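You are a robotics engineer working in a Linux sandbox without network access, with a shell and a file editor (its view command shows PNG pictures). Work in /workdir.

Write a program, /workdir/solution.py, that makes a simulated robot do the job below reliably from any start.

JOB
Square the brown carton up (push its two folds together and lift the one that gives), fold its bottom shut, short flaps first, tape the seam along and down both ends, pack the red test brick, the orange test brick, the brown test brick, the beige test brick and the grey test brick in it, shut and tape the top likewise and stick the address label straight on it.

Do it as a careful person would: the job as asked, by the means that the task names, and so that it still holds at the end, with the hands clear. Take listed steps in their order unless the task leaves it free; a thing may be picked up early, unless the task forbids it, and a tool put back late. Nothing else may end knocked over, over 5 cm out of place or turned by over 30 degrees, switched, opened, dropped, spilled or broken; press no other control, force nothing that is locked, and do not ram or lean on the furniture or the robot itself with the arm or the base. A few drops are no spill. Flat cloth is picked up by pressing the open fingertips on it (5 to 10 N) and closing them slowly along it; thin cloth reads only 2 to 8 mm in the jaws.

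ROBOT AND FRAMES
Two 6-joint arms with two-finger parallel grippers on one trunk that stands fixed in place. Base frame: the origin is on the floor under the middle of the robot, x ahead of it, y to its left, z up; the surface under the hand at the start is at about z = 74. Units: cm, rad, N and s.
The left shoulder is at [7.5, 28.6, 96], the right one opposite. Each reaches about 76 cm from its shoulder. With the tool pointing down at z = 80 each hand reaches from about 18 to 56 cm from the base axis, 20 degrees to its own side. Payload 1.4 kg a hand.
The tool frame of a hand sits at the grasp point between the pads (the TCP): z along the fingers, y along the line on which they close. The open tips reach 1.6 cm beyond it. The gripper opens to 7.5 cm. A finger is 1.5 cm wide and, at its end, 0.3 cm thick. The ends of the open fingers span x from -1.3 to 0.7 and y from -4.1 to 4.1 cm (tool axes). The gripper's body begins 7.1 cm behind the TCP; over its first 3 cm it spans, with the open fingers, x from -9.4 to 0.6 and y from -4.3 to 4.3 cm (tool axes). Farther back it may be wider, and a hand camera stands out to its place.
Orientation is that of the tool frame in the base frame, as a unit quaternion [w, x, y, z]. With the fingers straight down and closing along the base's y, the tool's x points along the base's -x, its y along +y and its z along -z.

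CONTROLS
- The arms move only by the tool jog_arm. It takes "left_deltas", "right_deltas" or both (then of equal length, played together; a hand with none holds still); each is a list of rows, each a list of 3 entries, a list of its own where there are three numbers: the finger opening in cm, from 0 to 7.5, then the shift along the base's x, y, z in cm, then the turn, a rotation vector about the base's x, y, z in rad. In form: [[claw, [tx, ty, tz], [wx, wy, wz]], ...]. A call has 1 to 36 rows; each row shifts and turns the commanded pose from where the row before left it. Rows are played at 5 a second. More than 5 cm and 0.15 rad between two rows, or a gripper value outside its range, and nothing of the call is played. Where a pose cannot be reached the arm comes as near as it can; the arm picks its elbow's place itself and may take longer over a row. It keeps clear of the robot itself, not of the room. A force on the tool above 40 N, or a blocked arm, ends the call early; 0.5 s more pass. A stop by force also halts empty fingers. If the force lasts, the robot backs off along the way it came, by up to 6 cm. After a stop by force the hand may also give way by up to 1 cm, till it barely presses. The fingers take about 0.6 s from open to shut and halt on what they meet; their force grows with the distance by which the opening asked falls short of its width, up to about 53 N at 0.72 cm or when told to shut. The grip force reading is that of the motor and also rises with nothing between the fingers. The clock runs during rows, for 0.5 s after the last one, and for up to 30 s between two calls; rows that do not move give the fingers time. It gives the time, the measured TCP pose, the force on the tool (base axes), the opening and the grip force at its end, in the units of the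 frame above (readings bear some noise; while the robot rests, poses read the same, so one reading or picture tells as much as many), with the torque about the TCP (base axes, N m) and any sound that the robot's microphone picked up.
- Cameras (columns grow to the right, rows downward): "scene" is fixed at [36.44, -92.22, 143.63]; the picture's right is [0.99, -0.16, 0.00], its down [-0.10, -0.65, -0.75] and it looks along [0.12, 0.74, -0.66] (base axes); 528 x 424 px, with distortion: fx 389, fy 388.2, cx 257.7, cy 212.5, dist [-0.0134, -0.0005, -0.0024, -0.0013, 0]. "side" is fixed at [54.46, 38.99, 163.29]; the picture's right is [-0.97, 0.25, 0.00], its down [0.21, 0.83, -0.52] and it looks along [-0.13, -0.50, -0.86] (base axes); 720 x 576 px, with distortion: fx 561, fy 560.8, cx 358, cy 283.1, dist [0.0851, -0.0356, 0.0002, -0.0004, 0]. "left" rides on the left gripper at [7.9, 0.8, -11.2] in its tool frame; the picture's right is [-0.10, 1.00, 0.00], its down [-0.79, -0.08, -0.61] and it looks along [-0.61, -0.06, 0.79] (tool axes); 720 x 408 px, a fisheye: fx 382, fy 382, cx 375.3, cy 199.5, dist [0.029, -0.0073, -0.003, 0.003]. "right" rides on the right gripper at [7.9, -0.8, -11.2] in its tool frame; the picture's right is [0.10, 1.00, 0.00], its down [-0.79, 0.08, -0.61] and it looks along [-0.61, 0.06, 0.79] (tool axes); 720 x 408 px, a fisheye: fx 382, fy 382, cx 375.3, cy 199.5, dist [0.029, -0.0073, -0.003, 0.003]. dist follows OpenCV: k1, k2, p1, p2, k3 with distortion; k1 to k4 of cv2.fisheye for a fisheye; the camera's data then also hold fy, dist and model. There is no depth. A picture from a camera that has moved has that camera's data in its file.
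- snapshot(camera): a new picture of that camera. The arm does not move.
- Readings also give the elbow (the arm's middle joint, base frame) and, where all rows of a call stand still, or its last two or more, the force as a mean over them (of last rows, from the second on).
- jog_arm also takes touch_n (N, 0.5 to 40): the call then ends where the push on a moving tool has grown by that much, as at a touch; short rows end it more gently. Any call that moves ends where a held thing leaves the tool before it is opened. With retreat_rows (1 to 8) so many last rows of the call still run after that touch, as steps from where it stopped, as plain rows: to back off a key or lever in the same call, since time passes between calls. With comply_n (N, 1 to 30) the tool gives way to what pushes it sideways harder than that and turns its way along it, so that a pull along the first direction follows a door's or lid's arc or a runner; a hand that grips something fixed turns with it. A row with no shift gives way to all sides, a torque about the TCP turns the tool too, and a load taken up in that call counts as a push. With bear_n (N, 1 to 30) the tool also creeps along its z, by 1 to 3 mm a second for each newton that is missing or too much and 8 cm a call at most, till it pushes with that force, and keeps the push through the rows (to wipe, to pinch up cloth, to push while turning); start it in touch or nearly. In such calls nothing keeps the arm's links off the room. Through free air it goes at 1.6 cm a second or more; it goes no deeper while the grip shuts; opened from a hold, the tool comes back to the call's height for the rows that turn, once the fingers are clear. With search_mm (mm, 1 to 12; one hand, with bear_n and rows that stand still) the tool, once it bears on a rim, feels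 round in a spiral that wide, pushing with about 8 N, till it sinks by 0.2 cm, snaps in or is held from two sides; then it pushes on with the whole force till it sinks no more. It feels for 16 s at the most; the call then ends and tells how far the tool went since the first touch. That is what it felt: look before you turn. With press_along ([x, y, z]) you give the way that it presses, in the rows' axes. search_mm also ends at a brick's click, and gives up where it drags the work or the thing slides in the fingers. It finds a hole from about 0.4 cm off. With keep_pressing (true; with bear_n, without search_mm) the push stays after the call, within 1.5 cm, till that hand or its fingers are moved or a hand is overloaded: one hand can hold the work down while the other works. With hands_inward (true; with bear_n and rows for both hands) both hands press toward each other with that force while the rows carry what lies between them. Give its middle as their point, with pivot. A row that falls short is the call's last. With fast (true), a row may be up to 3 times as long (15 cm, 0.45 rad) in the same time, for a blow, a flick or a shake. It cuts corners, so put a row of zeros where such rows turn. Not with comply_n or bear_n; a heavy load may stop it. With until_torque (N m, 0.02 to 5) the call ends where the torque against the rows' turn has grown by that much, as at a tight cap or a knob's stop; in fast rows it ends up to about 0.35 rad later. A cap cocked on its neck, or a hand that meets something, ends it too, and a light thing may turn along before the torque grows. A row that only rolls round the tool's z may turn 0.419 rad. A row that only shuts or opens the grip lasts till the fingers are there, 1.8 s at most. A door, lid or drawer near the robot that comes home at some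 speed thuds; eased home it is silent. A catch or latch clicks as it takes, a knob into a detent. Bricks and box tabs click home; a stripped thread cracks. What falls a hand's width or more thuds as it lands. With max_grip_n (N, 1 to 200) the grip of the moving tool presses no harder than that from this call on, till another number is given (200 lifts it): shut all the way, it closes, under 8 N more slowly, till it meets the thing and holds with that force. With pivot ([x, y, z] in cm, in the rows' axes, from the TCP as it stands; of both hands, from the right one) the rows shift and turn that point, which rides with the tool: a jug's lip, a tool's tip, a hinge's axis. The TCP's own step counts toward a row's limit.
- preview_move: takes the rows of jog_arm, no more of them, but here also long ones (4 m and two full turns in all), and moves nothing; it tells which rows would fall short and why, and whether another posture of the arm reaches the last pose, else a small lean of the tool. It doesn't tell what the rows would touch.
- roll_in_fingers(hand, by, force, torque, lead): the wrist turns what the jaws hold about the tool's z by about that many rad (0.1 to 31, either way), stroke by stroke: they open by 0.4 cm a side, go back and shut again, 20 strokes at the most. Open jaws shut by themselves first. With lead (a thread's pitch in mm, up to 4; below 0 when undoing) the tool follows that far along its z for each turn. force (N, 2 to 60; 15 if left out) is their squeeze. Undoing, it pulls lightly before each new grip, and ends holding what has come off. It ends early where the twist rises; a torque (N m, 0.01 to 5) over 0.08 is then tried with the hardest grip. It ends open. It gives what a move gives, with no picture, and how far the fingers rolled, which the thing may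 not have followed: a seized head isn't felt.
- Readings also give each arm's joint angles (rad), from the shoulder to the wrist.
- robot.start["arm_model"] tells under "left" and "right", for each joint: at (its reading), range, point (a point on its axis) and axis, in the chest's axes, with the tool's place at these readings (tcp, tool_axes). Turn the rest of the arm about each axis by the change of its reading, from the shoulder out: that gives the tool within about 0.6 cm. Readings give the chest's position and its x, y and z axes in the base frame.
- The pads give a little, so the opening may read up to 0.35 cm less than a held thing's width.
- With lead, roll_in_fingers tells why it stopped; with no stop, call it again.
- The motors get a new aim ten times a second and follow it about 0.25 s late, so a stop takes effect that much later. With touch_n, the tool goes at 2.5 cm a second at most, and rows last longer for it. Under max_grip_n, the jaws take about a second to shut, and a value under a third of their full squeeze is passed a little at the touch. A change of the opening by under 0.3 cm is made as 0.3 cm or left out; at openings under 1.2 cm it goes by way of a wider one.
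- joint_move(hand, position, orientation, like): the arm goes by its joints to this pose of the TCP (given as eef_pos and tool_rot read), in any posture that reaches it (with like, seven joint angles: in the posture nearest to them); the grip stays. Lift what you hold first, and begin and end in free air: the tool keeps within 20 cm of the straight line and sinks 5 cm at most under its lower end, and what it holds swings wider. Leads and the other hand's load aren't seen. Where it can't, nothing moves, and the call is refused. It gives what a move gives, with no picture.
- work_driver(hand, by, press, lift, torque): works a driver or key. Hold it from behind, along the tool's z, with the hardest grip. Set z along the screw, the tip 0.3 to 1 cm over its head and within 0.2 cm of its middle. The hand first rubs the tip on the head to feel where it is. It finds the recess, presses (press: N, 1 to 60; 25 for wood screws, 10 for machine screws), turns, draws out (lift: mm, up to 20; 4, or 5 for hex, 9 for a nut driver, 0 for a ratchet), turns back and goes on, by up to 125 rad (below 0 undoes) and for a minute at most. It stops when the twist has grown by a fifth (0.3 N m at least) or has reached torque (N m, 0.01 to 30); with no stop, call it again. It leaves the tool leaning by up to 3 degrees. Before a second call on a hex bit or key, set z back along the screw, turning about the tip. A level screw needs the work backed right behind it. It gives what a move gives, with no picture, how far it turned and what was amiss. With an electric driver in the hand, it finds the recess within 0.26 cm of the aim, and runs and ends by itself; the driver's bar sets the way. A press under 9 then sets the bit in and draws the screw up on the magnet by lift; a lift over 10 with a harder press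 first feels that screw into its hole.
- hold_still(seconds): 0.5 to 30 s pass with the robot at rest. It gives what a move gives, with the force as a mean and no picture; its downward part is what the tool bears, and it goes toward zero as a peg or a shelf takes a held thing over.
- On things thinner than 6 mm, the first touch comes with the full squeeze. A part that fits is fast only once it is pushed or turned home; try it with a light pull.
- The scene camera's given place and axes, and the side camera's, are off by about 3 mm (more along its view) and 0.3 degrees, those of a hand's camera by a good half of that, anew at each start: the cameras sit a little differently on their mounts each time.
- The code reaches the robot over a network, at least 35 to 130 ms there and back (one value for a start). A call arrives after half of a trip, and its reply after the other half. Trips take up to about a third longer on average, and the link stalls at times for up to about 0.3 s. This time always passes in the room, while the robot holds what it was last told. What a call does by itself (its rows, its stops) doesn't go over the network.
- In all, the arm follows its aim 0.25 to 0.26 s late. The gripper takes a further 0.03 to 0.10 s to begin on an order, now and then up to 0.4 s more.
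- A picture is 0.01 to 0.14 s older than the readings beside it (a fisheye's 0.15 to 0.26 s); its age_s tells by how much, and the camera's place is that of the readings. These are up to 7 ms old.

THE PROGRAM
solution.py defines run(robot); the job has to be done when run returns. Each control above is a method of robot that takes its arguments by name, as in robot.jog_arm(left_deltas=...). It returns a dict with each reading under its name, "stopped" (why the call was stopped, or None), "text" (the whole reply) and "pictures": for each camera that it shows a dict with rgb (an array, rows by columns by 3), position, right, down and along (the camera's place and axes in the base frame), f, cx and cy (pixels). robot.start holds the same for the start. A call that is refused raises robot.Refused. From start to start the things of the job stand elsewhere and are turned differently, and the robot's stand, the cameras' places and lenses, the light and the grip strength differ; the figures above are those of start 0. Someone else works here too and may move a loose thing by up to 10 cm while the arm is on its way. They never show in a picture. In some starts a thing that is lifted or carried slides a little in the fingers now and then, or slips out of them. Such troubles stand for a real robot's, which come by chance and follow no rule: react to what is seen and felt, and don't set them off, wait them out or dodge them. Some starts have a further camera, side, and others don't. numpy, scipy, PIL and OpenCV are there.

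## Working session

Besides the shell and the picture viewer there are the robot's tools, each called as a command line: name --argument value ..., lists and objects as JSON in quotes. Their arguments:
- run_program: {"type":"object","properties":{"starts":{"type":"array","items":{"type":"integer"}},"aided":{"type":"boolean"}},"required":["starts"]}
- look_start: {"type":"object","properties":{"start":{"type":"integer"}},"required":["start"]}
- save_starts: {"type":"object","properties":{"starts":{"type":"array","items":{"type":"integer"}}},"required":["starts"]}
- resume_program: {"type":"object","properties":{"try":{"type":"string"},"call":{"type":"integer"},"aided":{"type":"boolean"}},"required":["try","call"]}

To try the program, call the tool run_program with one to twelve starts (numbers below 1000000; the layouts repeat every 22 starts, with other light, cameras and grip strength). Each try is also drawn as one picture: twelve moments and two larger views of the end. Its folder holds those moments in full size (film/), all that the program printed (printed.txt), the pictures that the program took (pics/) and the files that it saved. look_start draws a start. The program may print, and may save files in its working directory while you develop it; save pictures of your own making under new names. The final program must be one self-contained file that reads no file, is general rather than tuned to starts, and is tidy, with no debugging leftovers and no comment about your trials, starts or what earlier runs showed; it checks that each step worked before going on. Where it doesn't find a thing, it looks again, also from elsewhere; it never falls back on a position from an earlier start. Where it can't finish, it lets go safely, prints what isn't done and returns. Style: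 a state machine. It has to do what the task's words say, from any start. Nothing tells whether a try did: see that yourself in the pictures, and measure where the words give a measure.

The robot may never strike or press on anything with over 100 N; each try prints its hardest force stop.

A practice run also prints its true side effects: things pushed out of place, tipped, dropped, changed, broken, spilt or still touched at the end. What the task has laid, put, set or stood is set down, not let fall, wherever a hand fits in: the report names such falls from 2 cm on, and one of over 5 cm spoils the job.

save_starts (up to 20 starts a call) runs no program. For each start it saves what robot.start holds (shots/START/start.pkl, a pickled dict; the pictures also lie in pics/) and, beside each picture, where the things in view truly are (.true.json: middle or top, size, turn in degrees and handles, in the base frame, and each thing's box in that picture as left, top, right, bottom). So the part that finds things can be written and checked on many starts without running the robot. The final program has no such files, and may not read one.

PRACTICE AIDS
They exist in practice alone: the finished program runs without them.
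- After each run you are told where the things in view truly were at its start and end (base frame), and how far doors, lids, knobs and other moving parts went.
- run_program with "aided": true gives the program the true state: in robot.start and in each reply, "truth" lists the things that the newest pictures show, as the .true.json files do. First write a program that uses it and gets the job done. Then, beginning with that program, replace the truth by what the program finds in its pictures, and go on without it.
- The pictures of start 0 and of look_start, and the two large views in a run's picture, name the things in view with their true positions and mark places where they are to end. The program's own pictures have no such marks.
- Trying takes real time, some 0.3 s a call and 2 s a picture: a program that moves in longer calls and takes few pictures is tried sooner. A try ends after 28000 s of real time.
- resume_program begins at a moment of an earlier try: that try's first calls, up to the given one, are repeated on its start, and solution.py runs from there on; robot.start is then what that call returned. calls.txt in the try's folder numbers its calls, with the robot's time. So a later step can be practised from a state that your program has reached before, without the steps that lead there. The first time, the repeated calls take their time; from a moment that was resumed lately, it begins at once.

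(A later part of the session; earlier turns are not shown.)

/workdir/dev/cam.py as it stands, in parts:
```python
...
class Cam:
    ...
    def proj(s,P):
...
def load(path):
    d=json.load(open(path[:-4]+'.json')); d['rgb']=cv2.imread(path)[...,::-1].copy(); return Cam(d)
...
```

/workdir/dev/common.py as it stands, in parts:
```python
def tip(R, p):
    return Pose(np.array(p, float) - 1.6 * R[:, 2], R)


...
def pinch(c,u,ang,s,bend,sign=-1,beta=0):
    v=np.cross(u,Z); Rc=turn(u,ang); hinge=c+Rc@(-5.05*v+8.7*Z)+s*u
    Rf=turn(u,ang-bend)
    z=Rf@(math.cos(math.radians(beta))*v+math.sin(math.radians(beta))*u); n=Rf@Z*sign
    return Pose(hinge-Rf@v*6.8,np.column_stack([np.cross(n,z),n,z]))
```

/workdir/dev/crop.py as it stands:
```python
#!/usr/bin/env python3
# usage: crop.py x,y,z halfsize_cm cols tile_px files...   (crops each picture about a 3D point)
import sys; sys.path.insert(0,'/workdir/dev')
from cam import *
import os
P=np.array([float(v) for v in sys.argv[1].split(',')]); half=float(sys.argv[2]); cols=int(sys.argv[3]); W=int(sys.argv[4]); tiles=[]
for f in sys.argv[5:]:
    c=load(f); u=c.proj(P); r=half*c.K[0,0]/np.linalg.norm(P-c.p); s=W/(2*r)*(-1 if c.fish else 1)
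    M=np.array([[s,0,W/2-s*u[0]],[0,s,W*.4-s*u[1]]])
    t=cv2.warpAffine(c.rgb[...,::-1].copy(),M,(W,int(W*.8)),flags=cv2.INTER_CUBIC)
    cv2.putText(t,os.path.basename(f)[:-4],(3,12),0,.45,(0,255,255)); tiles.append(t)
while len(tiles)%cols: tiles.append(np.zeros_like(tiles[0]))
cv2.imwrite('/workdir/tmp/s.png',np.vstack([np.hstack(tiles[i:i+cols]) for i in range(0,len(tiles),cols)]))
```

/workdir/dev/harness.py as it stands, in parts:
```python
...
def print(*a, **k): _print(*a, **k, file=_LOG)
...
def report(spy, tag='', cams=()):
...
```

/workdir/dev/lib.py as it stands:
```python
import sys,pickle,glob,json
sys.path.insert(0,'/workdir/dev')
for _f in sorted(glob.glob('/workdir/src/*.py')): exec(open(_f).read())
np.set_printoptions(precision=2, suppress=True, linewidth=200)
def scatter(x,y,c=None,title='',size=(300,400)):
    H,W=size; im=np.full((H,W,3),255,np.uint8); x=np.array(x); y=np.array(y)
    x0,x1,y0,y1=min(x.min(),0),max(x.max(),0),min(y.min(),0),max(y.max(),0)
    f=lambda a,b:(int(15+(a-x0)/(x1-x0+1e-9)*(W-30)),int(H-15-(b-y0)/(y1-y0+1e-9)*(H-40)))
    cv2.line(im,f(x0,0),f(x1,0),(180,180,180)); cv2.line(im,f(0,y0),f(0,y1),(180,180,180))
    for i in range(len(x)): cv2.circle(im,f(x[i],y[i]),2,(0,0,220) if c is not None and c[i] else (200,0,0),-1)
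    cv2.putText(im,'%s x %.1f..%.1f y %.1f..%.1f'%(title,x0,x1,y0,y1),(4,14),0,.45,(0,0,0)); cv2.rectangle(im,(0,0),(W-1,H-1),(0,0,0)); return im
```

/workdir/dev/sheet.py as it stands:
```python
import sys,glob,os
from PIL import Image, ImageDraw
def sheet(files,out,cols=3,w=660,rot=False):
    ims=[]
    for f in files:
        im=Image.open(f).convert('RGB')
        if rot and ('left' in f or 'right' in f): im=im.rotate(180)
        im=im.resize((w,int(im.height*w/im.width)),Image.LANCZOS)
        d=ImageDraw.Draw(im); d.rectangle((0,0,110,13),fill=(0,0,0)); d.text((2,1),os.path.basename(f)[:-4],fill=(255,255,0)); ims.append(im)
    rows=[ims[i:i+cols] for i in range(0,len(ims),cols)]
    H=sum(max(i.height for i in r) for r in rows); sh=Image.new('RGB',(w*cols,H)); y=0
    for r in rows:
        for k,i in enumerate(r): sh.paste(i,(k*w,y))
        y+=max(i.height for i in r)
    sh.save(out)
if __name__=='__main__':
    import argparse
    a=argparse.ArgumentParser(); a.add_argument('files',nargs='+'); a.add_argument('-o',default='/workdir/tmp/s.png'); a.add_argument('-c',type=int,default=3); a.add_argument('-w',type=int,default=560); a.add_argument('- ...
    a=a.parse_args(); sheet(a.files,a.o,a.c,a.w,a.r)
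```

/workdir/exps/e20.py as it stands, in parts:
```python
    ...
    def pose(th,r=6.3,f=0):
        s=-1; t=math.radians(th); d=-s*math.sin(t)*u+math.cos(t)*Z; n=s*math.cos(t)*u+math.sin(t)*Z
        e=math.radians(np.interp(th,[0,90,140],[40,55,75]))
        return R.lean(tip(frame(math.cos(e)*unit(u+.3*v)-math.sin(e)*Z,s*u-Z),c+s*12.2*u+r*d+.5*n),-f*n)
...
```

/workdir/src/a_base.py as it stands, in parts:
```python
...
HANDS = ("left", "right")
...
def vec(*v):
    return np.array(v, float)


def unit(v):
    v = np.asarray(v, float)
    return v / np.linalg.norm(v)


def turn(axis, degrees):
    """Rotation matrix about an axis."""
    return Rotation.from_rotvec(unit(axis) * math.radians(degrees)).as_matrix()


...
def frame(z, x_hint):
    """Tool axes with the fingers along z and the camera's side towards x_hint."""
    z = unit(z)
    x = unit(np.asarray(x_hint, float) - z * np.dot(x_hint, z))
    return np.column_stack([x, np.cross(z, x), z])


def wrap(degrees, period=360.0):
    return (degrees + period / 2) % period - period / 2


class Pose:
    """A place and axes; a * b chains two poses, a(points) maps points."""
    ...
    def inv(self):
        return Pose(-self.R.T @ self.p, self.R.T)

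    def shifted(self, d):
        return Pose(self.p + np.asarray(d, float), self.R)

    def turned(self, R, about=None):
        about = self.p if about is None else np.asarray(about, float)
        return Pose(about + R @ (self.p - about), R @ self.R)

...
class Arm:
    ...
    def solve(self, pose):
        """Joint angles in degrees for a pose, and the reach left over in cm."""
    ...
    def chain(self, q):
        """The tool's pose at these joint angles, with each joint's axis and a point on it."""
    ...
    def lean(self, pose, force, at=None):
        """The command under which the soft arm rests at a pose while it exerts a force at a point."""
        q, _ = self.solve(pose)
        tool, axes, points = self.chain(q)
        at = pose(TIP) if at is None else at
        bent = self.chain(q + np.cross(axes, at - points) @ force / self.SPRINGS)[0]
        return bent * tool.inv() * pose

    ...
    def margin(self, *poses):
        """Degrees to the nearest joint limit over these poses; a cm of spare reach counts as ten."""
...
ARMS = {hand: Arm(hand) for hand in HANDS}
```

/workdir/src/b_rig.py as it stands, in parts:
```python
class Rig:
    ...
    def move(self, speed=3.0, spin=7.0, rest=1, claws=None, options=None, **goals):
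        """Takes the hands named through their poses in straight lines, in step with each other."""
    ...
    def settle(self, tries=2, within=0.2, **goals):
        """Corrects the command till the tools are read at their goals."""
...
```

resume_program --try "024_start4" --call 91 --aided true

```text
start 4: the program ran to its end; ended at 399 s after 27 calls; force stops 0; side effects: carton left bottom is still touched; carton back bottom is still touched; carton does not stay where it was left; picture: runs/025_start4/film.png
truly, at the start (base frame, cm): brown carton middle [47.0, -11.5, 74.2], turned -90.0 degrees; test brick middle [41.1, 32.6, 75.6], turned -29.0 degrees; brown carton inside top [42.5, -11.5, 82.8], turned -90.0 degrees; test brick middle [56.7, 25.4, 75.6], turned 179.0 degrees; test brick middle [41.7, 8.1, 75.6], turned 173.0 degrees; test brick middle [36.0, 24.0, 75.6], turned 2.0 degrees; test brick middle [38.1, 16.0, 75.6], turned 20.0 degrees; address label middle [58.5, 13.0, 81.5], turned -90.0 degrees; brown carton left bottom flap middle [38.0, -8.0, 74.9], turned to 0.0 degrees (shut 90.0, open 0.0); brown carton front bottom flap middle [37.6, -11.5, 74.2], turned to 0.0 degrees (shut 90.0, open 0.0); brown carton left wall middle [47.0, -8.0, 74.9], turned to 2.0 degrees (shut 90.0, open 0.0); brown carton back bottom flap middle [37.6, -28.5, 75.2], turned to 0.0 degrees (shut 90.0, open 0.0); brown carton right bottom flap middle [38.0, -32.0, 74.5], turned to -0.0 degrees (shut 90.0, open 0.0); brown carton left top flap middle [56.0, -8.0, 74.9], turned to 0.0 degrees (shut 90.0, open 0.0); brown carton back wall middle [47.0, -28.5, 75.2], turned to 178.0 degrees (shut 90.0, open 0.0); label feeder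 middle [61.1, 13.0, 77.7], turned -90.0 degrees
truly, at the end (base frame, cm): brown carton middle [29.8, -26.0, 88.3], turned -76.0 degrees; test brick middle [41.1, 32.6, 75.6], turned -29.0 degrees; brown carton inside top [38.1, -23.6, 92.7], turned -76.0 degrees; test brick middle [56.7, 25.4, 75.6], turned 179.0 degrees; test brick middle [41.7, 8.1, 75.6], turned 173.0 degrees; test brick middle [36.0, 24.0, 75.6], turned 2.0 degrees; test brick middle [38.1, 16.0, 75.6], turned 20.0 degrees; address label middle [58.5, 13.0, 81.5], turned -90.0 degrees; brown carton left bottom flap middle [36.0, -15.9, 90.3], turned to 120.5 degrees (shut 90.0, open 0.0); brown carton left wall middle [35.2, -12.4, 87.6], turned to 87.7 degrees (shut 90.0, open 0.0); brown carton back wall middle [46.8, -22.3, 88.2], turned to 92.3 degrees (shut 90.0, open 0.0); brown carton back bottom flap middle [46.5, -21.9, 97.6], turned to 1.5 degrees (shut 90.0, open 0.0); brown carton front bottom flap middle [33.0, -24.8, 95.9], turned to 52.6 degrees (shut 90.0, open 0.0); brown carton left top flap middle [35.3, -12.9, 78.6], turned to -0.0 degrees (shut 90.0, open 0.0); brown carton back top flap middle [46.9, -22.8, 78.9], turned to -1.1 degrees (shut 90.0, open 0.0); brown carton right wall middle [41.3, -36.0, 88.9], turned to 87.7 degrees (shut 90.0, open 0.0)
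truly, parts that move: brown carton left bottom flap turns from 90 (shut) to 0 (open) degrees: 0 at the start, 0 to 147.5 on the way, 120.5 at the end; brown carton front bottom flap turns from 90 (shut) to 0 (open) degrees: 0 at the start, 0 to 90.3 on the way, 52.6 at the end; brown carton left wall turns from 90 (shut) to 0 (open) degrees: 2 at the start, 2 to 88.4 on the way, 87.7 at the end; brown carton back bottom flap turns from 90 (shut) to 0 (open) degrees: 0 at the start, 0 to 9.7 on the way, 1.5 at the end; brown carton right bottom flap turns from 90 (shut) to 0 (open) degrees: -0 at the start, -0 to 147.9 on the way, 90 at the end; brown carton left top flap turns from 90 (shut) to 0 (open) degrees: 0 at the start, 0 to 0 on the way, -0 at the end; brown carton back wall turns from 90 (shut) to 0 (open) degrees: 178 at the start, 91.6 to 178 on the way, 92.3 at the end; brown carton right wall turns from 90 (shut) to 0 (open) degrees: 88.3 at the start, 87.7 to 88.4 on the way, 87.7 at the end
```

```bash
cd /workdir; dev/o 150; python3 dev/crop.py 41,-25,95 24 4 260 $(ls $(dev/l)/pics/*side.png | sed -n '2,9p')
```

```text
   TRUE ready kbf 0; kw 92; fbf 0; lbf 59; ltf 0; lw 88; rbf 90; rw 88; carton [33.1, -24.5, 87.6] yaw -93.0 tilt 90
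[20, 30, 43]
   TRUE over kbf 0; kw 92; fbf 0; ftf 1; lbf 147; ltf -0; lw 88; rbf 90; carton [33.2, -23.0, 88.7] yaw -93.0 tilt 90
   TRUE released kbf 0; kw 92; fbf 0; lbf 92; ltf -0; lw 88; rbf 90; rw 88; carton [33.1, -23.7, 87.6] yaw -93.0 tilt 90
[(43, -80), (51, -6), (51, 44)]
   TRUE ready kbf 0; ktf 1; kw 92; fbf 0; ftf 1; lbf 92; lw 88; rbf 90; carton [33.1, -23.7, 87.6] yaw -93.0 tilt 90
   TRUE (0, 15, 30) kbf 8; ktf 1; kw 92; fbf 22; lbf 90; lw 88; rbf 90; rw 88; carton [33.3, -25.2, 87.6] yaw -85.0 tilt 90
   TRUE (45, 60) kbf 5; ktf -1; kw 92; fbf 63; lbf 90; lw 88; rbf 90; rw 88; carton [32.2, -25.4, 87.6] yaw -82.0 tilt 90
   TRUE (75, 90) kbf 10; ktf -2; kw 92; fbf 90; ftf 8; lbf 90; lw 88; rbf 90; carton [31.6, -25.6, 87.6] yaw -82.0 tilt 90
   TRUE released kbf 2; ktf -1; kw 92; fbf 53; lbf 90; lw 88; rbf 90; rw 88; carton [31.0, -26.6, 87.6] yaw -76.0 tilt 90
43.924462952093656
   TRUE held kbf 2; ktf -1; kw 92; fbf 53; lbf 120; ltf -0; lw 88; rw 88; carton [29.8, -26.0, 88.3] yaw -76.0 tilt 90
```

View /workdir/tmp/s.png

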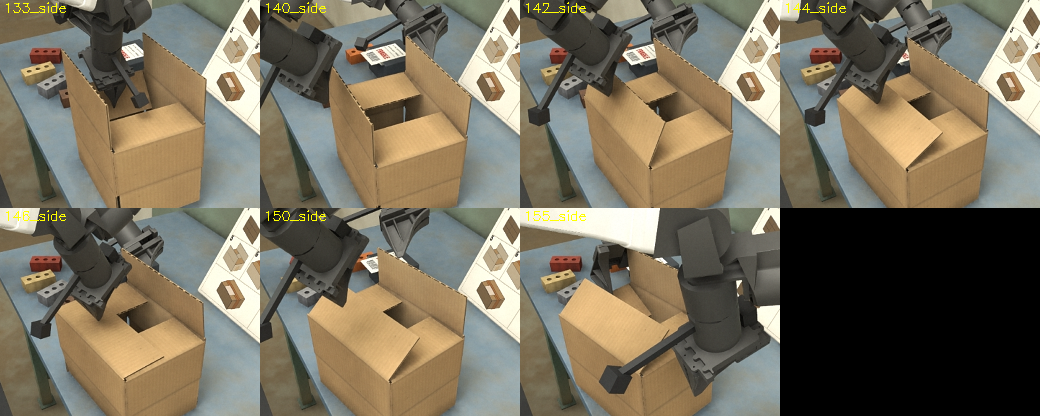

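```bash
cd /workdir; sed -n '92,101p' runs/025*/calls.txt | cut -c1-80; cat >> dev/common.py <<'E'


def aim(az,el,xh): e=math.radians(el); return frame(math.cos(e)*(turn(Z,az)@X)-math.sin(e)*Z,xh)


def on(out,half,dz,th,r,off):
    t=math.radians(th); n=math.cos(t)*out+math.sin(t)*Z
    return half*out+dz*Z+r*(math.cos(t)*Z-math.sin(t)*out)+off*n, n


def true_box(spy,cams=('side','scene'),top=92.7):
    seen=report(spy,'box',cams); t=seen['brown carton inside']
    return Pose((*t['top'][:2],top),turn(Z,wrap(t['yaw']+90,180)))
E
dev/x 25 98 <<'E'
def experiment(spy, rig):
    spy.verbose=False
    box=true_box(spy,['side']); R=ARMS['right']; L=ARMS['left']
    def at(h,Rt,p,f=(0,0,0)): return ARMS[h].lean(box*tip(Rt,p),box.R@vec(*f))
    def far(th,off=.5,f=0):
        p,n=on(X,8.7,0,th,6.3,off); return at('right',aim(20,np.interp(th,[0,90],[58,50]),-Z),p+2*Y,-f*n)
    def near(th,off=.5,f=0):
        p,n=on(-X,8.7,0,th,6.3,off); return at('left',aim(-55,np.interp(th,[0,90],[30,36]),-Z),p+5*Y,-f*n)
    print([(round(R.margin(far(t,2))),round(L.margin(near(t)))) for t in (0,45,90)])
    rig.move(right=[far(0,2).shifted(5*Z-X),far(0,3)],left=[near(0,3).shifted(7*Z),near(0,3)]); rig.settle(right=far(0,3),left=near(0,3)); report(spy,'ready',['side'])
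    for ths,f in (((0,15,30),3),((45,60),4),((75,90),5)):
        rig.move(right=[far(t,f=f) for t in ths],left=[near(t,f=f) for t in ths],speed=1,rest=2); report(spy,str(ths),['side'])
    rig.last=spy.hold_still(seconds=6)
    rig.move(right=[far(60),far(40,2),far(40,2).shifted(5*Z-6*Y-4*X)],left=[near(60),near(40),near(40).shifted(4*Z+3*Y)],speed=1.5); box=true_box(spy,['side'])
    RH=aim(-90,28,-Z)
    rig.move(left=at('left',RH,(0,9,8)),claws={'left':7.5},right=Pose((36,-55,100),frame(.3*X-Z,-X))); rig.settle(left=at('left',RH,(0,9,8)))
    rig.move(left=[at('left',RH,(0,9,4),(0,0,-5)),at('left',RH,(0,9,.3),(0,0,-12))],speed=1,rest=2); report(spy,'held',['side','left','scene'])
E
```

```text
92 342.6 s jog_arm
93 344.8 s jog_arm
94 345.0 s snapshot
95 349.2 s jog_arm
96 349.4 s snapshot
97 358.0 s hold_still
98 361.9 s jog_arm
99 365.7 s jog_arm
100 367.5 s jog_arm
101 369.2 s jog_arm
built e22
```

resume_program --try "025_start4" --call 98 --aided true

```text
start 4: the program ran to its end; ended at 397 s after 21 calls; force stops 0; side effects: none; picture: runs/026_start4/film.png
truly, at the start (base frame, cm): brown carton middle [47.0, -11.5, 74.2], turned -90.0 degrees; test brick middle [41.1, 32.6, 75.6], turned -29.0 degrees; brown carton inside top [42.5, -11.5, 82.8], turned -90.0 degrees; test brick middle [56.7, 25.4, 75.6], turned 179.0 degrees; test brick middle [41.7, 8.1, 75.6], turned 173.0 degrees; test brick middle [36.0, 24.0, 75.6], turned 2.0 degrees; test brick middle [38.1, 16.0, 75.6], turned 20.0 degrees; address label middle [58.5, 13.0, 81.5], turned -90.0 degrees; brown carton left bottom flap middle [38.0, -8.0, 74.9], turned to 0.0 degrees (shut 90.0, open 0.0); brown carton front bottom flap middle [37.6, -11.5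, 74.2], turned to 0.0 degrees (shut 90.0, open 0.0); brown carton left wall middle [47.0, -8.0, 74.9], turned to 2.0 degrees (shut 90.0, open 0.0); brown carton back bottom flap middle [37.6, -28.5, 75.2], turned to 0.0 degrees (shut 90.0, open 0.0); brown carton right bottom flap middle [38.0, -32.0, 74.5], turned to -0.0 degrees (shut 90.0, open 0.0); brown carton left top flap middle [56.0, -8.0, 74.9], turned to 0.0 degrees (shut 90.0, open 0.0); brown carton back wall middle [47.0, -28.5, 75.2], turned to 178.0 degrees (shut 90.0, open 0.0); label feeder middle [61.1, 13.0, 77.7], turned -90.0 degrees
truly, at the end (base frame, cm): brown carton middle [46.7, -21.0, 87.6], turned -139.0 degrees; test brick middle [41.1, 32.6, 75.6], turned -29.0 degrees; brown carton inside top [52.4, -27.6, 92.1], turned -139.0 degrees; test brick middle [56.7, 25.4, 75.6], turned 179.0 degrees; test brick middle [41.7, 8.1, 75.6], turned 173.0 degrees; test brick middle [36.0, 24.0, 75.6], turned 2.0 degrees; test brick middle [38.1, 16.0, 75.6], turned 20.0 degrees; address label middle [58.5, 13.0, 81.5], turned -90.0 degrees; brown carton front top flap middle [46.7, -20.9, 78.3], turned to -1.5 degrees (shut 90.0, open 0.0); brown carton front bottom flap middle [47.2, -21.6, 97.0], turned to 10.2 degrees (shut 90.0, open 0.0); brown carton left wall middle [61.8, -19.6, 87.6], turned to 90.9 degrees (shut 90.0, open 0.0); brown carton left bottom flap middle [58.5, -22.5, 92.4], turned to 88.9 degrees (shut 90.0, open 0.0); brown carton left top flap middle [61.8, -19.6, 78.7], turned to -0.0 degrees (shut 90.0, open 0.0); brown carton right bottom flap middle [46.5, -32.6, 92.4], turned to 89.5 degrees (shut 90.0, open 0.0); brown carton right wall middle [43.3, -35.5,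 87.6], turned to 90.9 degrees (shut 90.0, open 0.0); brown carton back bottom flap middle [56.1, -31.5, 95.4], turned to 51.4 degrees (shut 90.0, open 0.0)
truly, parts that move: brown carton left bottom flap turns from 90 (shut) to 0 (open) degrees: 0 at the start, 0 to 147.5 on the way, 88.9 at the end; brown carton front bottom flap turns from 90 (shut) to 0 (open) degrees: 0 at the start, 0 to 24.2 on the way, 10.2 at the end; brown carton left wall turns from 90 (shut) to 0 (open) degrees: 2 at the start, 2 to 92.1 on the way, 90.9 at the end; brown carton back bottom flap turns from 90 (shut) to 0 (open) degrees: 0 at the start, 0 to 88.9 on the way, 51.4 at the end; brown carton right bottom flap turns from 90 (shut) to 0 (open) degrees: -0 at the start, -0 to 90.2 on the way, 89.5 at the end; brown carton left top flap turns from 90 (shut) to 0 (open) degrees: 0 at the start, 0 to 0 on the way, -0 at the end; brown carton back wall turns from 90 (shut) to 0 (open) degrees: 178 at the start, 87.9 to 178 on the way, 89.2 at the end; brown carton right wall turns from 90 (shut) to 0 (open) degrees: 88.4 at the start, 87.7 to 92.1 on the way, 90.9 at the end
```

```bash
cd /workdir; dev/o 150; python3 dev/crop.py 41,-25,95 24 4 260 $(ls $(dev/l)/pics/*side.png | sed -n '3,9p') $(ls $(dev/l)/pics/*scene.png | tail -1)
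```

```text
   TRUE box kbf 0; kw 92; fbf 0; lbf 92; ltf -0; lw 88; rbf 90; rw 88; carton [33.1, -23.7, 87.6] yaw -93.0 tilt 90
[(37, 79), (48, 72), (58, 69)]
   TRUE ready kbf 2; ktf 1; kw 92; fbf 0; lbf 92; lw 88; rbf 90; rw 88; carton [33.1, -23.7, 87.6] yaw -93.0 tilt 90
   TRUE (0, 15, 30) kbf 29; ktf 1; kw 88; fbf 16; lbf 89; lw 92; rbf 90; rw 92; carton [32.0, -24.3, 87.6] yaw -95.0 tilt 90
   TRUE (45, 60) kbf 42; kw 88; fbf 24; ftf -2; lbf 89; lw 92; rbf 90; rw 92; carton [32.3, -24.3, 87.6] yaw -95.0 tilt 90
   TRUE (75, 90) kbf 89; kw 88; fbf 14; ftf -2; lbf 90; lw 92; rbf 90; rw 92; carton [35.9, -23.4, 87.6] yaw -100.0 tilt 90
   TRUE box kbf 52; kw 88; fbf 7; ftf -1; lbf 89; lw 92; rbf 90; rw 92; carton [36.2, -22.7, 87.6] yaw -111.0 tilt 90
   TRUE held kbf 51; fbf 10; ftf -2; lbf 89; ltf -0; lw 91; rbf 90; rw 91; carton [46.7, -21.0, 87.6] yaw -139.0 tilt 90
```

View /workdir/tmp/s.png

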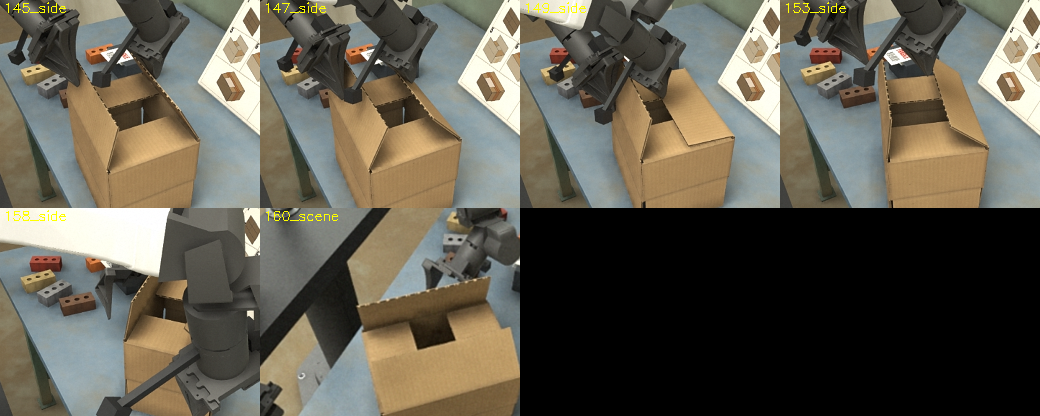

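```bash
cd /workdir
cat > dev/coll.py <<'E'
"""sphere model of the arms (exec after lib.py)"""
def hand_spheres(hand,w):
    S=[]; s=ARMS[hand].sign
    for side in (1,-1):
        for t in np.linspace(0,1,9):
            z=1.45-8.4*t; th=.3+2.45*t; r=th/2
            for x in np.linspace(.7-r,-1.3-8.1*t+r,2+int(4*t)): S.append((x,side*(w/2+r),z,r,0))
    for x in np.linspace(-7.9,-.9,4):
        for y in (-2.8,0,2.8): S.append((x,y,-8.6,1.6,1))
    for z in (-11.5,-14): S.append((-4.4,0,z,3.1,1))
    for x in np.linspace(0,7,6): S.append((x,-.1*s*x,-11.8,.7,2))
    S.append((8.6,-.8*s,-12.1,2.0,2))
    return np.array(S)
def arm_spheres(hand,pose,w=0):
    S=hand_spheres(hand,w); S[:,:3]=pose(S[:,:3])
    q,_=ARMS[hand].solve(pose); _,ax,pt=ARMS[hand].chain(q)
    up=ax[4]*-ARMS[hand].sign
    E=[(*pt[4],3.6,3),(*(pt[4]+5*up),3.4,3),(*pt[3],4,3),(*((pt[3]+pt[4])/2+4*up),3.4,3)]
    fore=unit(turn(ax[2],13.76)@(pt[3]-pt[2])); 
    E+=[(*(pt[3]-t*fore),3.2,4) for t in np.linspace(4,24,6)]+[(*(pt[1]+(pt[2]-pt[1])*t),3.8,4) for t in np.linspace(.2,1,6)]
    return np.vstack([S,E])
PART=['finger','body','camera','wrist','arm','gun']
def gap_ss(A,B):
    d=np.linalg.norm(A[:,None,:3]-B[None,:,:3],axis=2)-A[:,3,None]-B[None,:,3]; i,j=np.unravel_index(d.argmin(),d.shape)
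    return round(float(d[i,j]),1),PART[int(A[i,4])],PART[int(B[j,4])]
def gap_box(A,pose,half,skip=()):
    A=A[~np.isin(A[:,4],skip)]; q=np.abs(pose.inv()(A[:,:3]))-half
    d=np.linalg.norm(np.maximum(q,0),axis=1)+np.minimum(q.max(1),0)-A[:,3]; return round(float(d.min()),1),PART[int(A[d.argmin(),4])]
def carton(box,near=0,far=0,left=0,right=0,height=18.7):
    P={}
    for n,out,half,dz,L,th in (('near',-X,8.7,0,12,near),('far',X,8.7,0,12,far),('left',Y,12.2,-.4,7.9,left),('right',-Y,12.2,-.4,7.9,right)):
        t=math.radians(th); d=math.cos(t)*Z-math.sin(t)*out; a=np.cross(Z,out)
        P[n]=(box*Pose(half*out+dz*Z+4.3*d,np.column_stack([d,a,np.cross(d,a)])),vec(4.3,L,.18))
        P[n+' wall']=(box*Pose(half*out-height/2*Z,np.column_stack([Z,a,np.cross(Z,a)])),vec(height/2,L+.4,.18))
    P['table']=(Pose((70,0,64)),vec(46,100,10))
    return P
def gap_parts(A,P,skip=()): return min(((*gap_box(A,p,h,skip),n) for n,(p,h) in P.items()))
def gun_spheres(G):
    S=[(0,0,z,1.2,5) for z in (-1.5,0,1.5)]+[(x,3.2,0,1.5,5) for x in np.linspace(-28,-17,6)]
    S+=[(-10.5+3*math.cos(a),6.1+3*math.sin(a),0,2.5,5) for a in np.linspace(0,6.28,9)]+[(-1.4,2.4,z,.5,5) for z in (-2,0,2)]+[(x,.5-.1*x,-2.7,.8,5) for x in np.linspace(-16,-1,8)]
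    S=np.array(S); S[:,:3]=G(S[:,:3]); return S
E
cat > tmp/c1.py <<'E'
exec(open('dev/lib.py').read()); exec(open('dev/coll.py').read()); exec(open('dev/common.py').read())
from cam import *
for W in ((41.7,-24.2,-3),(43,-28,0),(43,-28,15)):
  box=Pose((*W[:2],92.7),turn(Z,W[2]))
  for th in (0,30,60,90):
    p,n=on(-X,8.7,0,th,6.3,.5); R=box*tip(aim(25,np.interp(th,[0,90],[45,55]),-Z),p+5*Y)
    p,n=on(X,8.7,0,th,6.3,.5); L=box*tip(aim(-88,np.interp(th,[0,90],[8,22]),-Z),p+8.5*Y)
    A,B=arm_spheres('right',R),arm_spheres('left',L); P=carton(box,th,th,90,90)
    print(W,th,round(ARMS['right'].margin(R)),round(ARMS['left'].margin(L)),gap_ss(A,B),gap_parts(A,P,[0]),gap_parts(B,P,[0]))
f=sorted(glob.glob('runs/026*/pics/*side.png'))[-1]; c=load(f); im=c.rgb[...,::-1].copy()
_,sv=pickle.load(open(glob.glob('runs/026*/ckpt.pkl')[0],'rb')); st=pickle.loads(sv[max(k for k in sv if 'left_eef_pos' in pickle.loads(sv[k])['last'])])['last']
for h in HANDS:
    w,x,y,z=st[h+'_tool_rot']; S=arm_spheres(h,Pose(st[h+'_eef_pos'],Rotation.from_quat([x,y,z,w]).as_matrix()),st[h+'_grip_width'])
    for s in S: cv2.circle(im,tuple(int(a) for a in c.proj(s[:3])),int(s[3]*561/((s[:3]-c.p)@c.R[2])),(0,255,0) if h=='left' else (0,0,255))
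cv2.imwrite('tmp/s.png',im)
E
python3 tmp/c1.py
```

```text
(41.7, -24.2, -3) 0 44 30 (16.9, 'finger', 'body') (5.9, 'body', 'near') (4.9, 'body', 'far')
(41.7, -24.2, -3) 30 51 34 (10.9, 'finger', 'finger') (7.0, 'body', 'near') (4.9, 'body', 'far')
(41.7, -24.2, -3) 60 54 37 (6.1, 'finger', 'finger') (8.1, 'body', 'near') (5.1, 'body', 'far')
(41.7, -24.2, -3) 90 53 40 (3.9, 'finger', 'finger') (7.5, 'camera', 'near') (5.7, 'body', 'left wall')
(43, -28, 0) 0 45 36 (16.9, 'finger', 'body') (5.9, 'body', 'near') (4.9, 'body', 'far')
(43, -28, 0) 30 51 39 (10.9, 'finger', 'finger') (7.0, 'body', 'near') (4.9, 'body', 'far')
(43, -28, 0) 60 54 43 (6.1, 'finger', 'finger') (8.1, 'body', 'near') (5.1, 'body', 'far')
(43, -28, 0) 90 54 46 (3.9, 'finger', 'finger') (7.5, 'camera', 'near') (5.7, 'body', 'left wall')
(43, -28, 15) 0 43 54 (16.9, 'finger', 'body') (5.9, 'body', 'near') (4.9, 'body', 'far')
(43, -28, 15) 30 46 58 (10.9, 'finger', 'finger') (7.0, 'body', 'near') (4.9, 'body', 'far')
(43, -28, 15) 60 49 61 (6.1, 'finger', 'finger') (8.1, 'body', 'near') (5.1, 'body', 'far')
(43, -28, 15) 90 53 64 (3.9, 'finger', 'finger') (7.5, 'camera', 'near') (5.7, 'body', 'left wall')
```

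View /workdir/tmp/s.png

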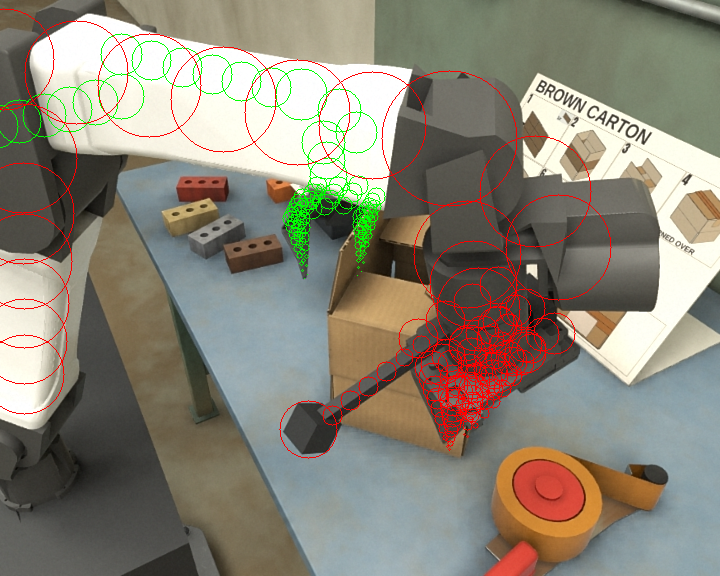

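```bash
cd /workdir; sed -i 's/(\*(pt\[4\]+5\*up),3.4,3),/(*(pt[4]+4*up),3.4,3),(*(pt[4]+7.5*up),3.0,3),/' dev/coll.py; grep -l gun_lying exps/*; cat $(grep -l gun_lying exps/* | sort -V | tail -1) | cut -c1-240 | head -30
dev/x 25 98 <<'E'
def experiment(spy, rig):
    spy.verbose=False
    box=true_box(spy,['side']); R=ARMS['right']; L=ARMS['left']
    def at(h,Rt,p,f=(0,0,0)): return ARMS[h].lean(box*tip(Rt,p),box.R@vec(*f))
    def near(th,off=.5,f=0):
        p,n=on(-X,8.7,0,th,6.3,off); return at('right',aim(25,np.interp(th,[0,90],[45,55]),-Z),p+5.5*Y,-f*n)
    def far(th,off=.5,f=0):
        p,n=on(X,8.7,0,th,6.3,off); return at('left',aim(-88,np.interp(th,[0,90],[8,22]),-Z),p+8*Y,-f*n)
    rig.move(right=[near(0,3).shifted(8*Z),near(0,3)],left=[far(0,3).shifted(4*Z+8*Y),far(0,3)]); rig.settle(right=near(0,3),left=far(0,3)); report(spy,'ready',['side'])
    for ths,f in (((0,15,30),3),((45,60),4),((75,90),5)):
        rig.move(right=[near(t,f=f) for t in ths],left=[far(t,f=f) for t in ths],speed=1,rest=2); report(spy,str(ths),['side'] if f==5 else [])
    rig.last=spy.hold_still(seconds=6)
    rig.move(right=[near(60),near(40,2),near(40,2).shifted(5*Z-6*Y-4*X)],left=[far(60),far(40,1),far(40,1).shifted(2*Z+3*Y)],speed=1.5); box=true_box(spy,['side'])
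    RH=aim(-90,24,-Z)
    rig.move(left=at('left',RH,(0,9,8)),claws={'left':7.5},right=Pose((36,-55,100),frame(.3*X-Z,-X))); rig.settle(left=at('left',RH,(0,9,8))); report(spy,'above',['left'])
    rig.move(left=[at('left',RH,(0,9,4),(0,0,-5)),at('left',RH,(0,9,.3),(0,0,-12))],speed=1,rest=2); report(spy,'held',['side','left','scene'])
E
```

```text
exps/e9.py
def experiment(spy, rig):
    G=gun_lying((39.5,-56.9),10); A=gun_grip(20,False); B=gun_grip(15,True,at=-19.3)
    rig.move(right=[(G*A).shifted([0,0,14]),(G*A).shifted([0,0,6])],claws={'right':5.5}); rig.settle(right=(G*A).shifted([0,0,6]))
    report(spy,'above',['right'])
    rig.move(right=rig.aim['right'].shifted([0,0,-6]),speed=1.5); rig.settle(right=G*A)
    report(spy,'at',['right'])
    rig.grip('right',0)
    rig.move(right=rig.aim['right'].shifted([0,0,4]),speed=1,rest=2)
    report(spy,'lifted',['right']); show(spy,'red tape gun')
    S=gun_lying((40,-63),60)
    rig.move(right=(S*A).shifted([0,0,4]),speed=2,spin=5)
    rig.move(right=(S*A).shifted([0,0,0.3]),speed=1,rest=2); rig.settle(right=S*A)
    rig.grip('right',5.5)
    rig.move(right=rig.aim['right'].shifted([0,0,9]))
    report(spy,'staged',['right']); show(spy,'red tape gun')
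    t=T(spy,'red tape gun')[0]; S=gun_lying(t['handles'][0],t['yaw'] if abs(wrap(t['yaw']-60))<90 else t['yaw']+180)
    print(ARMS['right'].solve(S*A),ARMS['right'].solve(S*B))
    up=(S*B).shifted([0,0,9])
    mid=Pose(up.p,turn(Z,-90)@(S*gun_grip(0,False)).R)
    rig.move(right=[mid,up.turned(turn(Z,0))],spin=8); rig.settle(right=up)
    report(spy,'aboveB',['right'])
    rig.move(right=rig.aim['right'].shifted([0,0,-9]),speed=1.5); rig.settle(right=S*B)
    rig.grip('right',0)
    report(spy,'gripB',['right']); show(spy,'red tape gun')
    rig.move(right=rig.aim['right'].shifted([0,0,6]),speed=1,rest=2)
    report(spy,'liftB',['right','side']); show(spy,'red tape gun')
built e23
```

resume_program --try "025_start4" --call 98 --aided true

```text
start 4: the program ran to its end; ended at 395 s after 19 calls; force stops 0; side effects: none; picture: runs/027_start4/film.png
truly, at the start (base frame, cm): brown carton middle [47.0, -11.5, 74.2], turned -90.0 degrees; test brick middle [41.1, 32.6, 75.6], turned -29.0 degrees; brown carton inside top [42.5, -11.5, 82.8], turned -90.0 degrees; test brick middle [56.7, 25.4, 75.6], turned 179.0 degrees; test brick middle [41.7, 8.1, 75.6], turned 173.0 degrees; test brick middle [36.0, 24.0, 75.6], turned 2.0 degrees; test brick middle [38.1, 16.0, 75.6], turned 20.0 degrees; address label middle [58.5, 13.0, 81.5], turned -90.0 degrees; brown carton left bottom flap middle [38.0, -8.0, 74.9], turned to 0.0 degrees (shut 90.0, open 0.0); brown carton front bottom flap middle [37.6, -11.5, 74.2], turned to 0.0 degrees (shut 90.0, open 0.0); brown carton left wall middle [47.0, -8.0, 74.9], turned to 2.0 degrees (shut 90.0, open 0.0); brown carton back bottom flap middle [37.6, -28.5, 75.2], turned to 0.0 degrees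 (shut 90.0, open 0.0); brown carton right bottom flap middle [38.0, -32.0, 74.5], turned to -0.0 degrees (shut 90.0, open 0.0); brown carton left top flap middle [56.0, -8.0, 74.9], turned to 0.0 degrees (shut 90.0, open 0.0); brown carton back wall middle [47.0, -28.5, 75.2], turned to 178.0 degrees (shut 90.0, open 0.0); label feeder middle [61.1, 13.0, 77.7], turned -90.0 degrees
truly, at the end (base frame, cm): brown carton middle [27.5, -36.2, 87.6], turned -47.0 degrees; test brick middle [41.1, 32.6, 75.6], turned -29.0 degrees; brown carton inside top [33.9, -30.3, 92.1], turned -47.0 degrees; test brick middle [56.7, 25.4, 75.6], turned 179.0 degrees; test brick middle [41.7, 8.1, 75.6], turned 173.0 degrees; test brick middle [36.0, 24.0, 75.6], turned 2.0 degrees; test brick middle [38.1, 16.0, 75.6], turned 20.0 degrees; address label middle [58.5, 13.0, 81.5], turned -90.0 degrees; brown carton left wall middle [25.9, -21.5, 87.6], turned to 87.7 degrees (shut 90.0, open 0.0); brown carton left top flap middle [25.9, -21.5, 78.7], turned to -0.0 degrees (shut 90.0, open 0.0); brown carton back wall middle [40.7, -24.9, 87.6], turned to 92.3 degrees (shut 90.0, open 0.0); brown carton back top flap middle [40.8, -24.8, 78.3], turned to -1.3 degrees (shut 90.0, open 0.0); brown carton left bottom flap middle [28.7, -24.8, 92.3], turned to 89.9 degrees (shut 90.0, open 0.0); brown carton right bottom flap middle [39.6, -36.2, 92.3], turned to 90.1 degrees (shut 90.0, open 0.0); brown carton right wall middle [42.4, -39.5, 87.6], turned to 87.7 degrees (shut 90.0, open 0.0); brown carton front bottom flap middle [30.0, -33.8, 95.3], turned to 52.5 degrees (shut 90.0, open 0.0)
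truly, parts that move: brown carton left bottom flap turns from 90 (shut) to 0 (open) degrees: 0 at the start, 0 to 92 on the way, 89.9 at the end; brown carton front bottom flap turns from 90 (shut) to 0 (open) degrees: 0 at the start, 0 to 90.3 on the way, 52.5 at the end; brown carton left wall turns from 90 (shut) to 0 (open) degrees: 2 at the start, 2 to 88.2 on the way, 87.7 at the end; brown carton back bottom flap turns from 90 (shut) to 0 (open) degrees: 0 at the start, 0 to 11.5 on the way, 1.5 at the end; brown carton right bottom flap turns from 90 (shut) to 0 (open) degrees: -0 at the start, -0 to 90.1 on the way, 90.1 at the end; brown carton left top flap turns from 90 (shut) to 0 (open) degrees: 0 at the start, 0 to 0 on the way, -0 at the end; brown carton back wall turns from 90 (shut) to 0 (open) degrees: 178 at the start, 91.8 to 178 on the way, 92.3 at the end; brown carton right wall turns from 90 (shut) to 0 (open) degrees: 87.7 at the start, 87.7 to 87.7 on the way, 87.7 at the end
```

```bash
cd /workdir; dev/o 150; tail -1 $(dev/l)/calls.txt; python3 dev/sheet.py -c 3 -w 400 $(ls $(dev/l)/pics/*left.png | tail -2) $(ls $(dev/l)/pics/*scene.png | tail -1)
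```

```text
   TRUE box kbf 0; kw 92; fbf 0; lbf 92; ltf -0; lw 88; rbf 90; rw 88; carton [33.1, -23.7, 87.6] yaw -93.0 tilt 90
   TRUE ready kbf 0; ktf 1; kw 92; fbf 0; ftf 1; lbf 92; lw 88; rbf 90; carton [33.1, -23.7, 87.6] yaw -93.0 tilt 90
   TRUE (0, 15, 30) kbf 8; ktf 1; kw 92; fbf 18; lbf 92; ltf -0; lw 88; rbf 90; carton [35.2, -26.1, 87.6] yaw -79.0 tilt 90
   TRUE (45, 60) kbf 11; kw 92; fbf 58; ftf 6; lbf 89; ltf -0; lw 88; rbf 90; carton [34.4, -26.3, 87.6] yaw -78.0 tilt 90
   TRUE (75, 90) kbf 11; kw 92; fbf 90; ftf 8; lbf 90; ltf -0; lw 88; rbf 90; carton [34.1, -26.4, 87.6] yaw -78.0 tilt 90
   TRUE box kbf 2; ktf -1; kw 92; fbf 53; lbf 90; ltf -0; lw 88; rbf 90; carton [32.7, -28.0, 87.6] yaw -72.0 tilt 90
   TRUE above kbf 2; ktf -1; kw 92; fbf 52; lbf 90; lw 88; rbf 90; rw 88; carton [27.5, -36.1, 87.6] yaw -48.0 tilt 90
   TRUE held ktf -1; kw 92; fbf 52; lbf 90; ltf -0; lw 88; rbf 90; rw 88; carton [27.5, -36.2, 87.6] yaw -47.0 tilt 90
117 395.3 s snapshot
```

View /workdir/tmp/s.png

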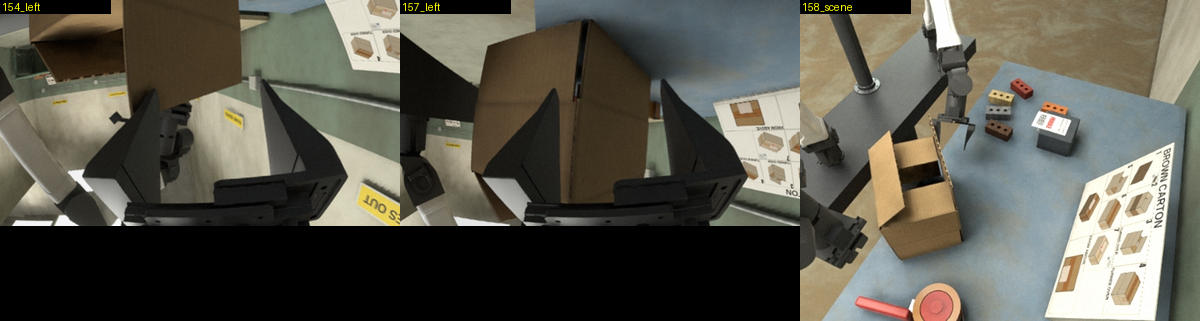

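```bash
cd /workdir
cat > tmp/long.py <<'E'
def long_flaps(spy,rig,box):
    R=ARMS['right']; L=ARMS['left']
    def at(h,Rt,p,f=(0,0,0)): return ARMS[h].lean(box*tip(Rt,p),box.R@vec(*f))
    def near(th,off=.5,f=0):
        p,n=on(-X,8.7,0,th,6.3,off); return at('left',aim(-60,np.interp(th,[0,90],[22,30]),-Z),p+8*Y,-f*n)
    def far(b,f=0,back=0): return R.lean(box*pinch(-5.05*Z,Y,90,-4.5,b)*Pose((0,0,-back)),-f*Z,box((8.7,-4.5,0)))
    P=far(17).shifted(box.R@vec(1.6,0,0)); up=P.shifted(box.R@vec(-1,0,5.5)).turned(turn(box.R[:,1],-12))
    rig.move(right=[up,up,P],left=[near(0,3).shifted(7*Z),near(0,3)],claws={'right':7.5,'left':0}); rig.settle(right=P,left=near(0,3)); report(spy,'ready',['side'])
    rig.move(right=far(12,4),speed=.5,claws={'right':0},rest=3); report(spy,'pinched')
    for ths,f in (((0,15,30),3),((45,60),4),((75,90),5)):
        rig.move(left=[near(t,f=f) for t in ths],speed=1,rest=2); report(spy,str(ths),['side'] if f==5 else [])
    for bs in ((25,40),(55,70)):
        rig.move(right=[far(b,4) for b in bs],speed=1,rest=2); report(spy,'bend %s'%(bs,),['side'] if 70 in bs else [])
    RH=aim(-90,24,-Z)
    rig.move(left=[near(60,1),at('left',RH,(0,9.5,7))],speed=1.5); rig.move(left=at('left',RH,(0,9.5,6)),claws={'left':7.5},rest=2); report(spy,'above',['side'])
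    rig.move(left=at('left',RH,(0,9,2.5),(0,0,-3)),speed=1); 
    rig.move(right=[far(70,2),far(70,0,7),far(70,0,7).shifted(6*Z-4*Y)],claws={'right':1.8},speed=1); report(spy,'right out')
    rig.move(left=[at('left',RH,(0,9,.3),(0,0,-12))],speed=1,rest=2); report(spy,'held',['side'])
E
cat tmp/long.py >> dev/common.py
dev/x 25 98 <<'E'
def experiment(spy, rig):
    spy.verbose=False
    box=true_box(spy,['side']); long_flaps(spy,rig,box)
E
```

```text
built e24
```

resume_program --try "025_start4" --call 98 --aided true

```text
start 4: the program ran to its end; ended at 395 s after 19 calls; force stops 0; side effects: carton back bottom is still touched; picture: runs/028_start4/film.png
truly, at the start (base frame, cm): brown carton middle [47.0, -11.5, 74.2], turned -90.0 degrees; test brick middle [41.1, 32.6, 75.6], turned -29.0 degrees; brown carton inside top [42.5, -11.5, 82.8], turned -90.0 degrees; test brick middle [56.7, 25.4, 75.6], turned 179.0 degrees; test brick middle [41.7, 8.1, 75.6], turned 173.0 degrees; test brick middle [36.0, 24.0, 75.6], turned 2.0 degrees; test brick middle [38.1, 16.0, 75.6], turned 20.0 degrees; address label middle [58.5, 13.0, 81.5], turned -90.0 degrees; brown carton left bottom flap middle [38.0, -8.0, 74.9], turned to 0.0 degrees (shut 90.0, open 0.0); brown carton front bottom flap middle [37.6, -11.5, 74.2], turned to 0.0 degrees (shut 90.0, open 0.0); brown carton left wall middle [47.0, -8.0, 74.9], turned to 2.0 degrees (shut 90.0, open 0.0); brown carton back bottom flap middle [37.6, -28.5, 75.2], turned to 0.0 degrees (shut 90.0, open 0.0); brown carton right bottom flap middle [38.0, -32.0, 74.5], turned to -0.0 degrees (shut 90.0, open 0.0); brown carton left top flap middle [56.0, -8.0, 74.9], turned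 to 0.0 degrees (shut 90.0, open 0.0); brown carton back wall middle [47.0, -28.5, 75.2], turned to 178.0 degrees (shut 90.0, open 0.0); label feeder middle [61.1, 13.0, 77.7], turned -90.0 degrees
truly, at the end (base frame, cm): brown carton middle [34.6, -21.1, 87.8], turned -161.0 degrees; test brick middle [41.1, 32.6, 75.6], turned -29.0 degrees; test brick middle [56.7, 25.4, 75.6], turned 179.0 degrees; test brick middle [41.7, 8.1, 75.6], turned 173.0 degrees; test brick middle [36.0, 24.0, 75.6], turned 2.0 degrees; test brick middle [38.1, 16.0, 75.6], turned 20.0 degrees; address label middle [58.5, 13.0, 81.5], turned -90.0 degrees; brown carton back bottom flap middle [38.8, -32.8, 99.5], turned to 36.7 degrees (shut 90.0, open 0.0); brown carton right bottom flap middle [29.8, -30.7, 95.0], turned to 89.5 degrees (shut 90.0, open 0.0); brown carton back wall middle [39.7, -37.2, 91.8], turned to 92.3 degrees (shut 90.0, open 0.0); brown carton left bottom flap middle [44.5, -25.4, 93.8], turned to 88.8 degrees (shut 90.0, open 0.0); brown carton front bottom flap middle [34.6, -19.0, 96.9], turned to 1.4 degrees (shut 90.0, open 0.0); brown carton front top flap middle [33.8, -20.9, 78.9], turned to -35.5 degrees (shut 90.0, open 0.0); brown carton right wall middle [25.6, -33.1, 90.7], turned to 87.7 degrees (shut 90.0, open 0.0); brown carton left wall middle [48.6, -25.3, 88.8], turned to 87.7 degrees (shut 90.0, open 0.0); brown carton back top flap middle [39.7, -39.4, 82.6], turned to 1.1 degrees (shut 90.0, open 0.0)
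truly, parts that move: brown carton left bottom flap turns from 90 (shut) to 0 (open) degrees: 0 at the start, 0 to 92 on the way, 88.8 at the end; brown carton front bottom flap turns from 90 (shut) to 0 (open) degrees: 0 at the start, 0 to 14.9 on the way, 1.4 at the end; brown carton left wall turns from 90 (shut) to 0 (open) degrees: 2 at the start, 2 to 92.2 on the way, 87.7 at the end; brown carton back bottom flap turns from 90 (shut) to 0 (open) degrees: 0 at the start, 0 to 53.8 on the way, 36.7 at the end; brown carton right bottom flap turns from 90 (shut) to 0 (open) degrees: -0 at the start, -0 to 89.7 on the way, 89.5 at the end; brown carton left top flap turns from 90 (shut) to 0 (open) degrees: 0 at the start, 0 to 0 on the way, -0 at the end; brown carton back wall turns from 90 (shut) to 0 (open) degrees: 178 at the start, 87.8 to 178 on the way, 92.3 at the end; brown carton right wall turns from 90 (shut) to 0 (open) degrees: 87.7 at the start, 87.7 to 92.2 on the way, 87.7 at the end
```

```bash
cd /workdir; dev/o 150; tail -1 $(dev/l)/calls.txt; python3 dev/crop.py 41,-25,95 24 5 250 $(ls $(dev/l)/pics/*side.png | sed -n '3,9p')
```

```text
   TRUE box kbf 0; kw 92; fbf 0; lbf 92; ltf -0; lw 88; rbf 90; rw 88; carton [33.1, -23.7, 87.6] yaw -93.0 tilt 90
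   TRUE ready kbf 0; ktf 1; kw 92; fbf 0; lbf 92; lw 88; rbf 90; rw 88; carton [33.1, -23.7, 87.6] yaw -93.0 tilt 90
   TRUE pinched kbf 8; ktf 0; kw 92; fbf 0; lbf 89; lw 88; rbf 90; rw 88; carton [31.9, -23.1, 87.6] yaw -94.0 tilt 90
   TRUE (0, 15, 30) kbf 10; ktf 1; kw 88; fbf 12; lbf 89; lw 92; rbf 90; rw 92; carton [32.9, -23.6, 87.6] yaw -97.0 tilt 90
   TRUE (45, 60) kbf 12; kw 88; fbf 10; ftf -4; lbf 89; lw 92; rbf 90; rw 92; carton [34.2, -23.6, 87.6] yaw -97.0 tilt 90
   TRUE (75, 90) kbf 13; kw 88; fbf 12; ftf -5; lbf 89; lw 92; rbf 90; rw 92; carton [34.7, -23.6, 87.6] yaw -97.0 tilt 90
   TRUE bend (25, 40) kbf 40; kw 90; fbf 12; ftf -2; lbf 89; lw 90; rbf 90; rw 90; carton [34.5, -23.6, 87.6] yaw -98.0 tilt 90
   TRUE bend (55, 70) kbf 52; kw 88; fbf 11; ftf -54; lbf 89; lw 92; rbf 90; rw 92; carton [38.2, -24.5, 86.1] yaw -103.0 tilt 68
   TRUE above kbf 52; ktf 1; kw 88; fbf 14; lbf 89; lw 92; rbf 90; rw 92; carton [39.5, -25.1, 85.8] yaw -112.0 tilt 65
   TRUE right out kbf 37; kw 92; fbf 1; ftf -36; lbf 89; lw 88; rbf 90; rw 88; carton [34.6, -21.1, 87.8] yaw -161.0 tilt 77
   TRUE held kbf 37; kw 92; fbf 1; ftf -36; lbf 89; lw 88; rbf 90; rw 88; carton [34.6, -21.1, 87.8] yaw -161.0 tilt 77
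117 394.5 s snapshot
```

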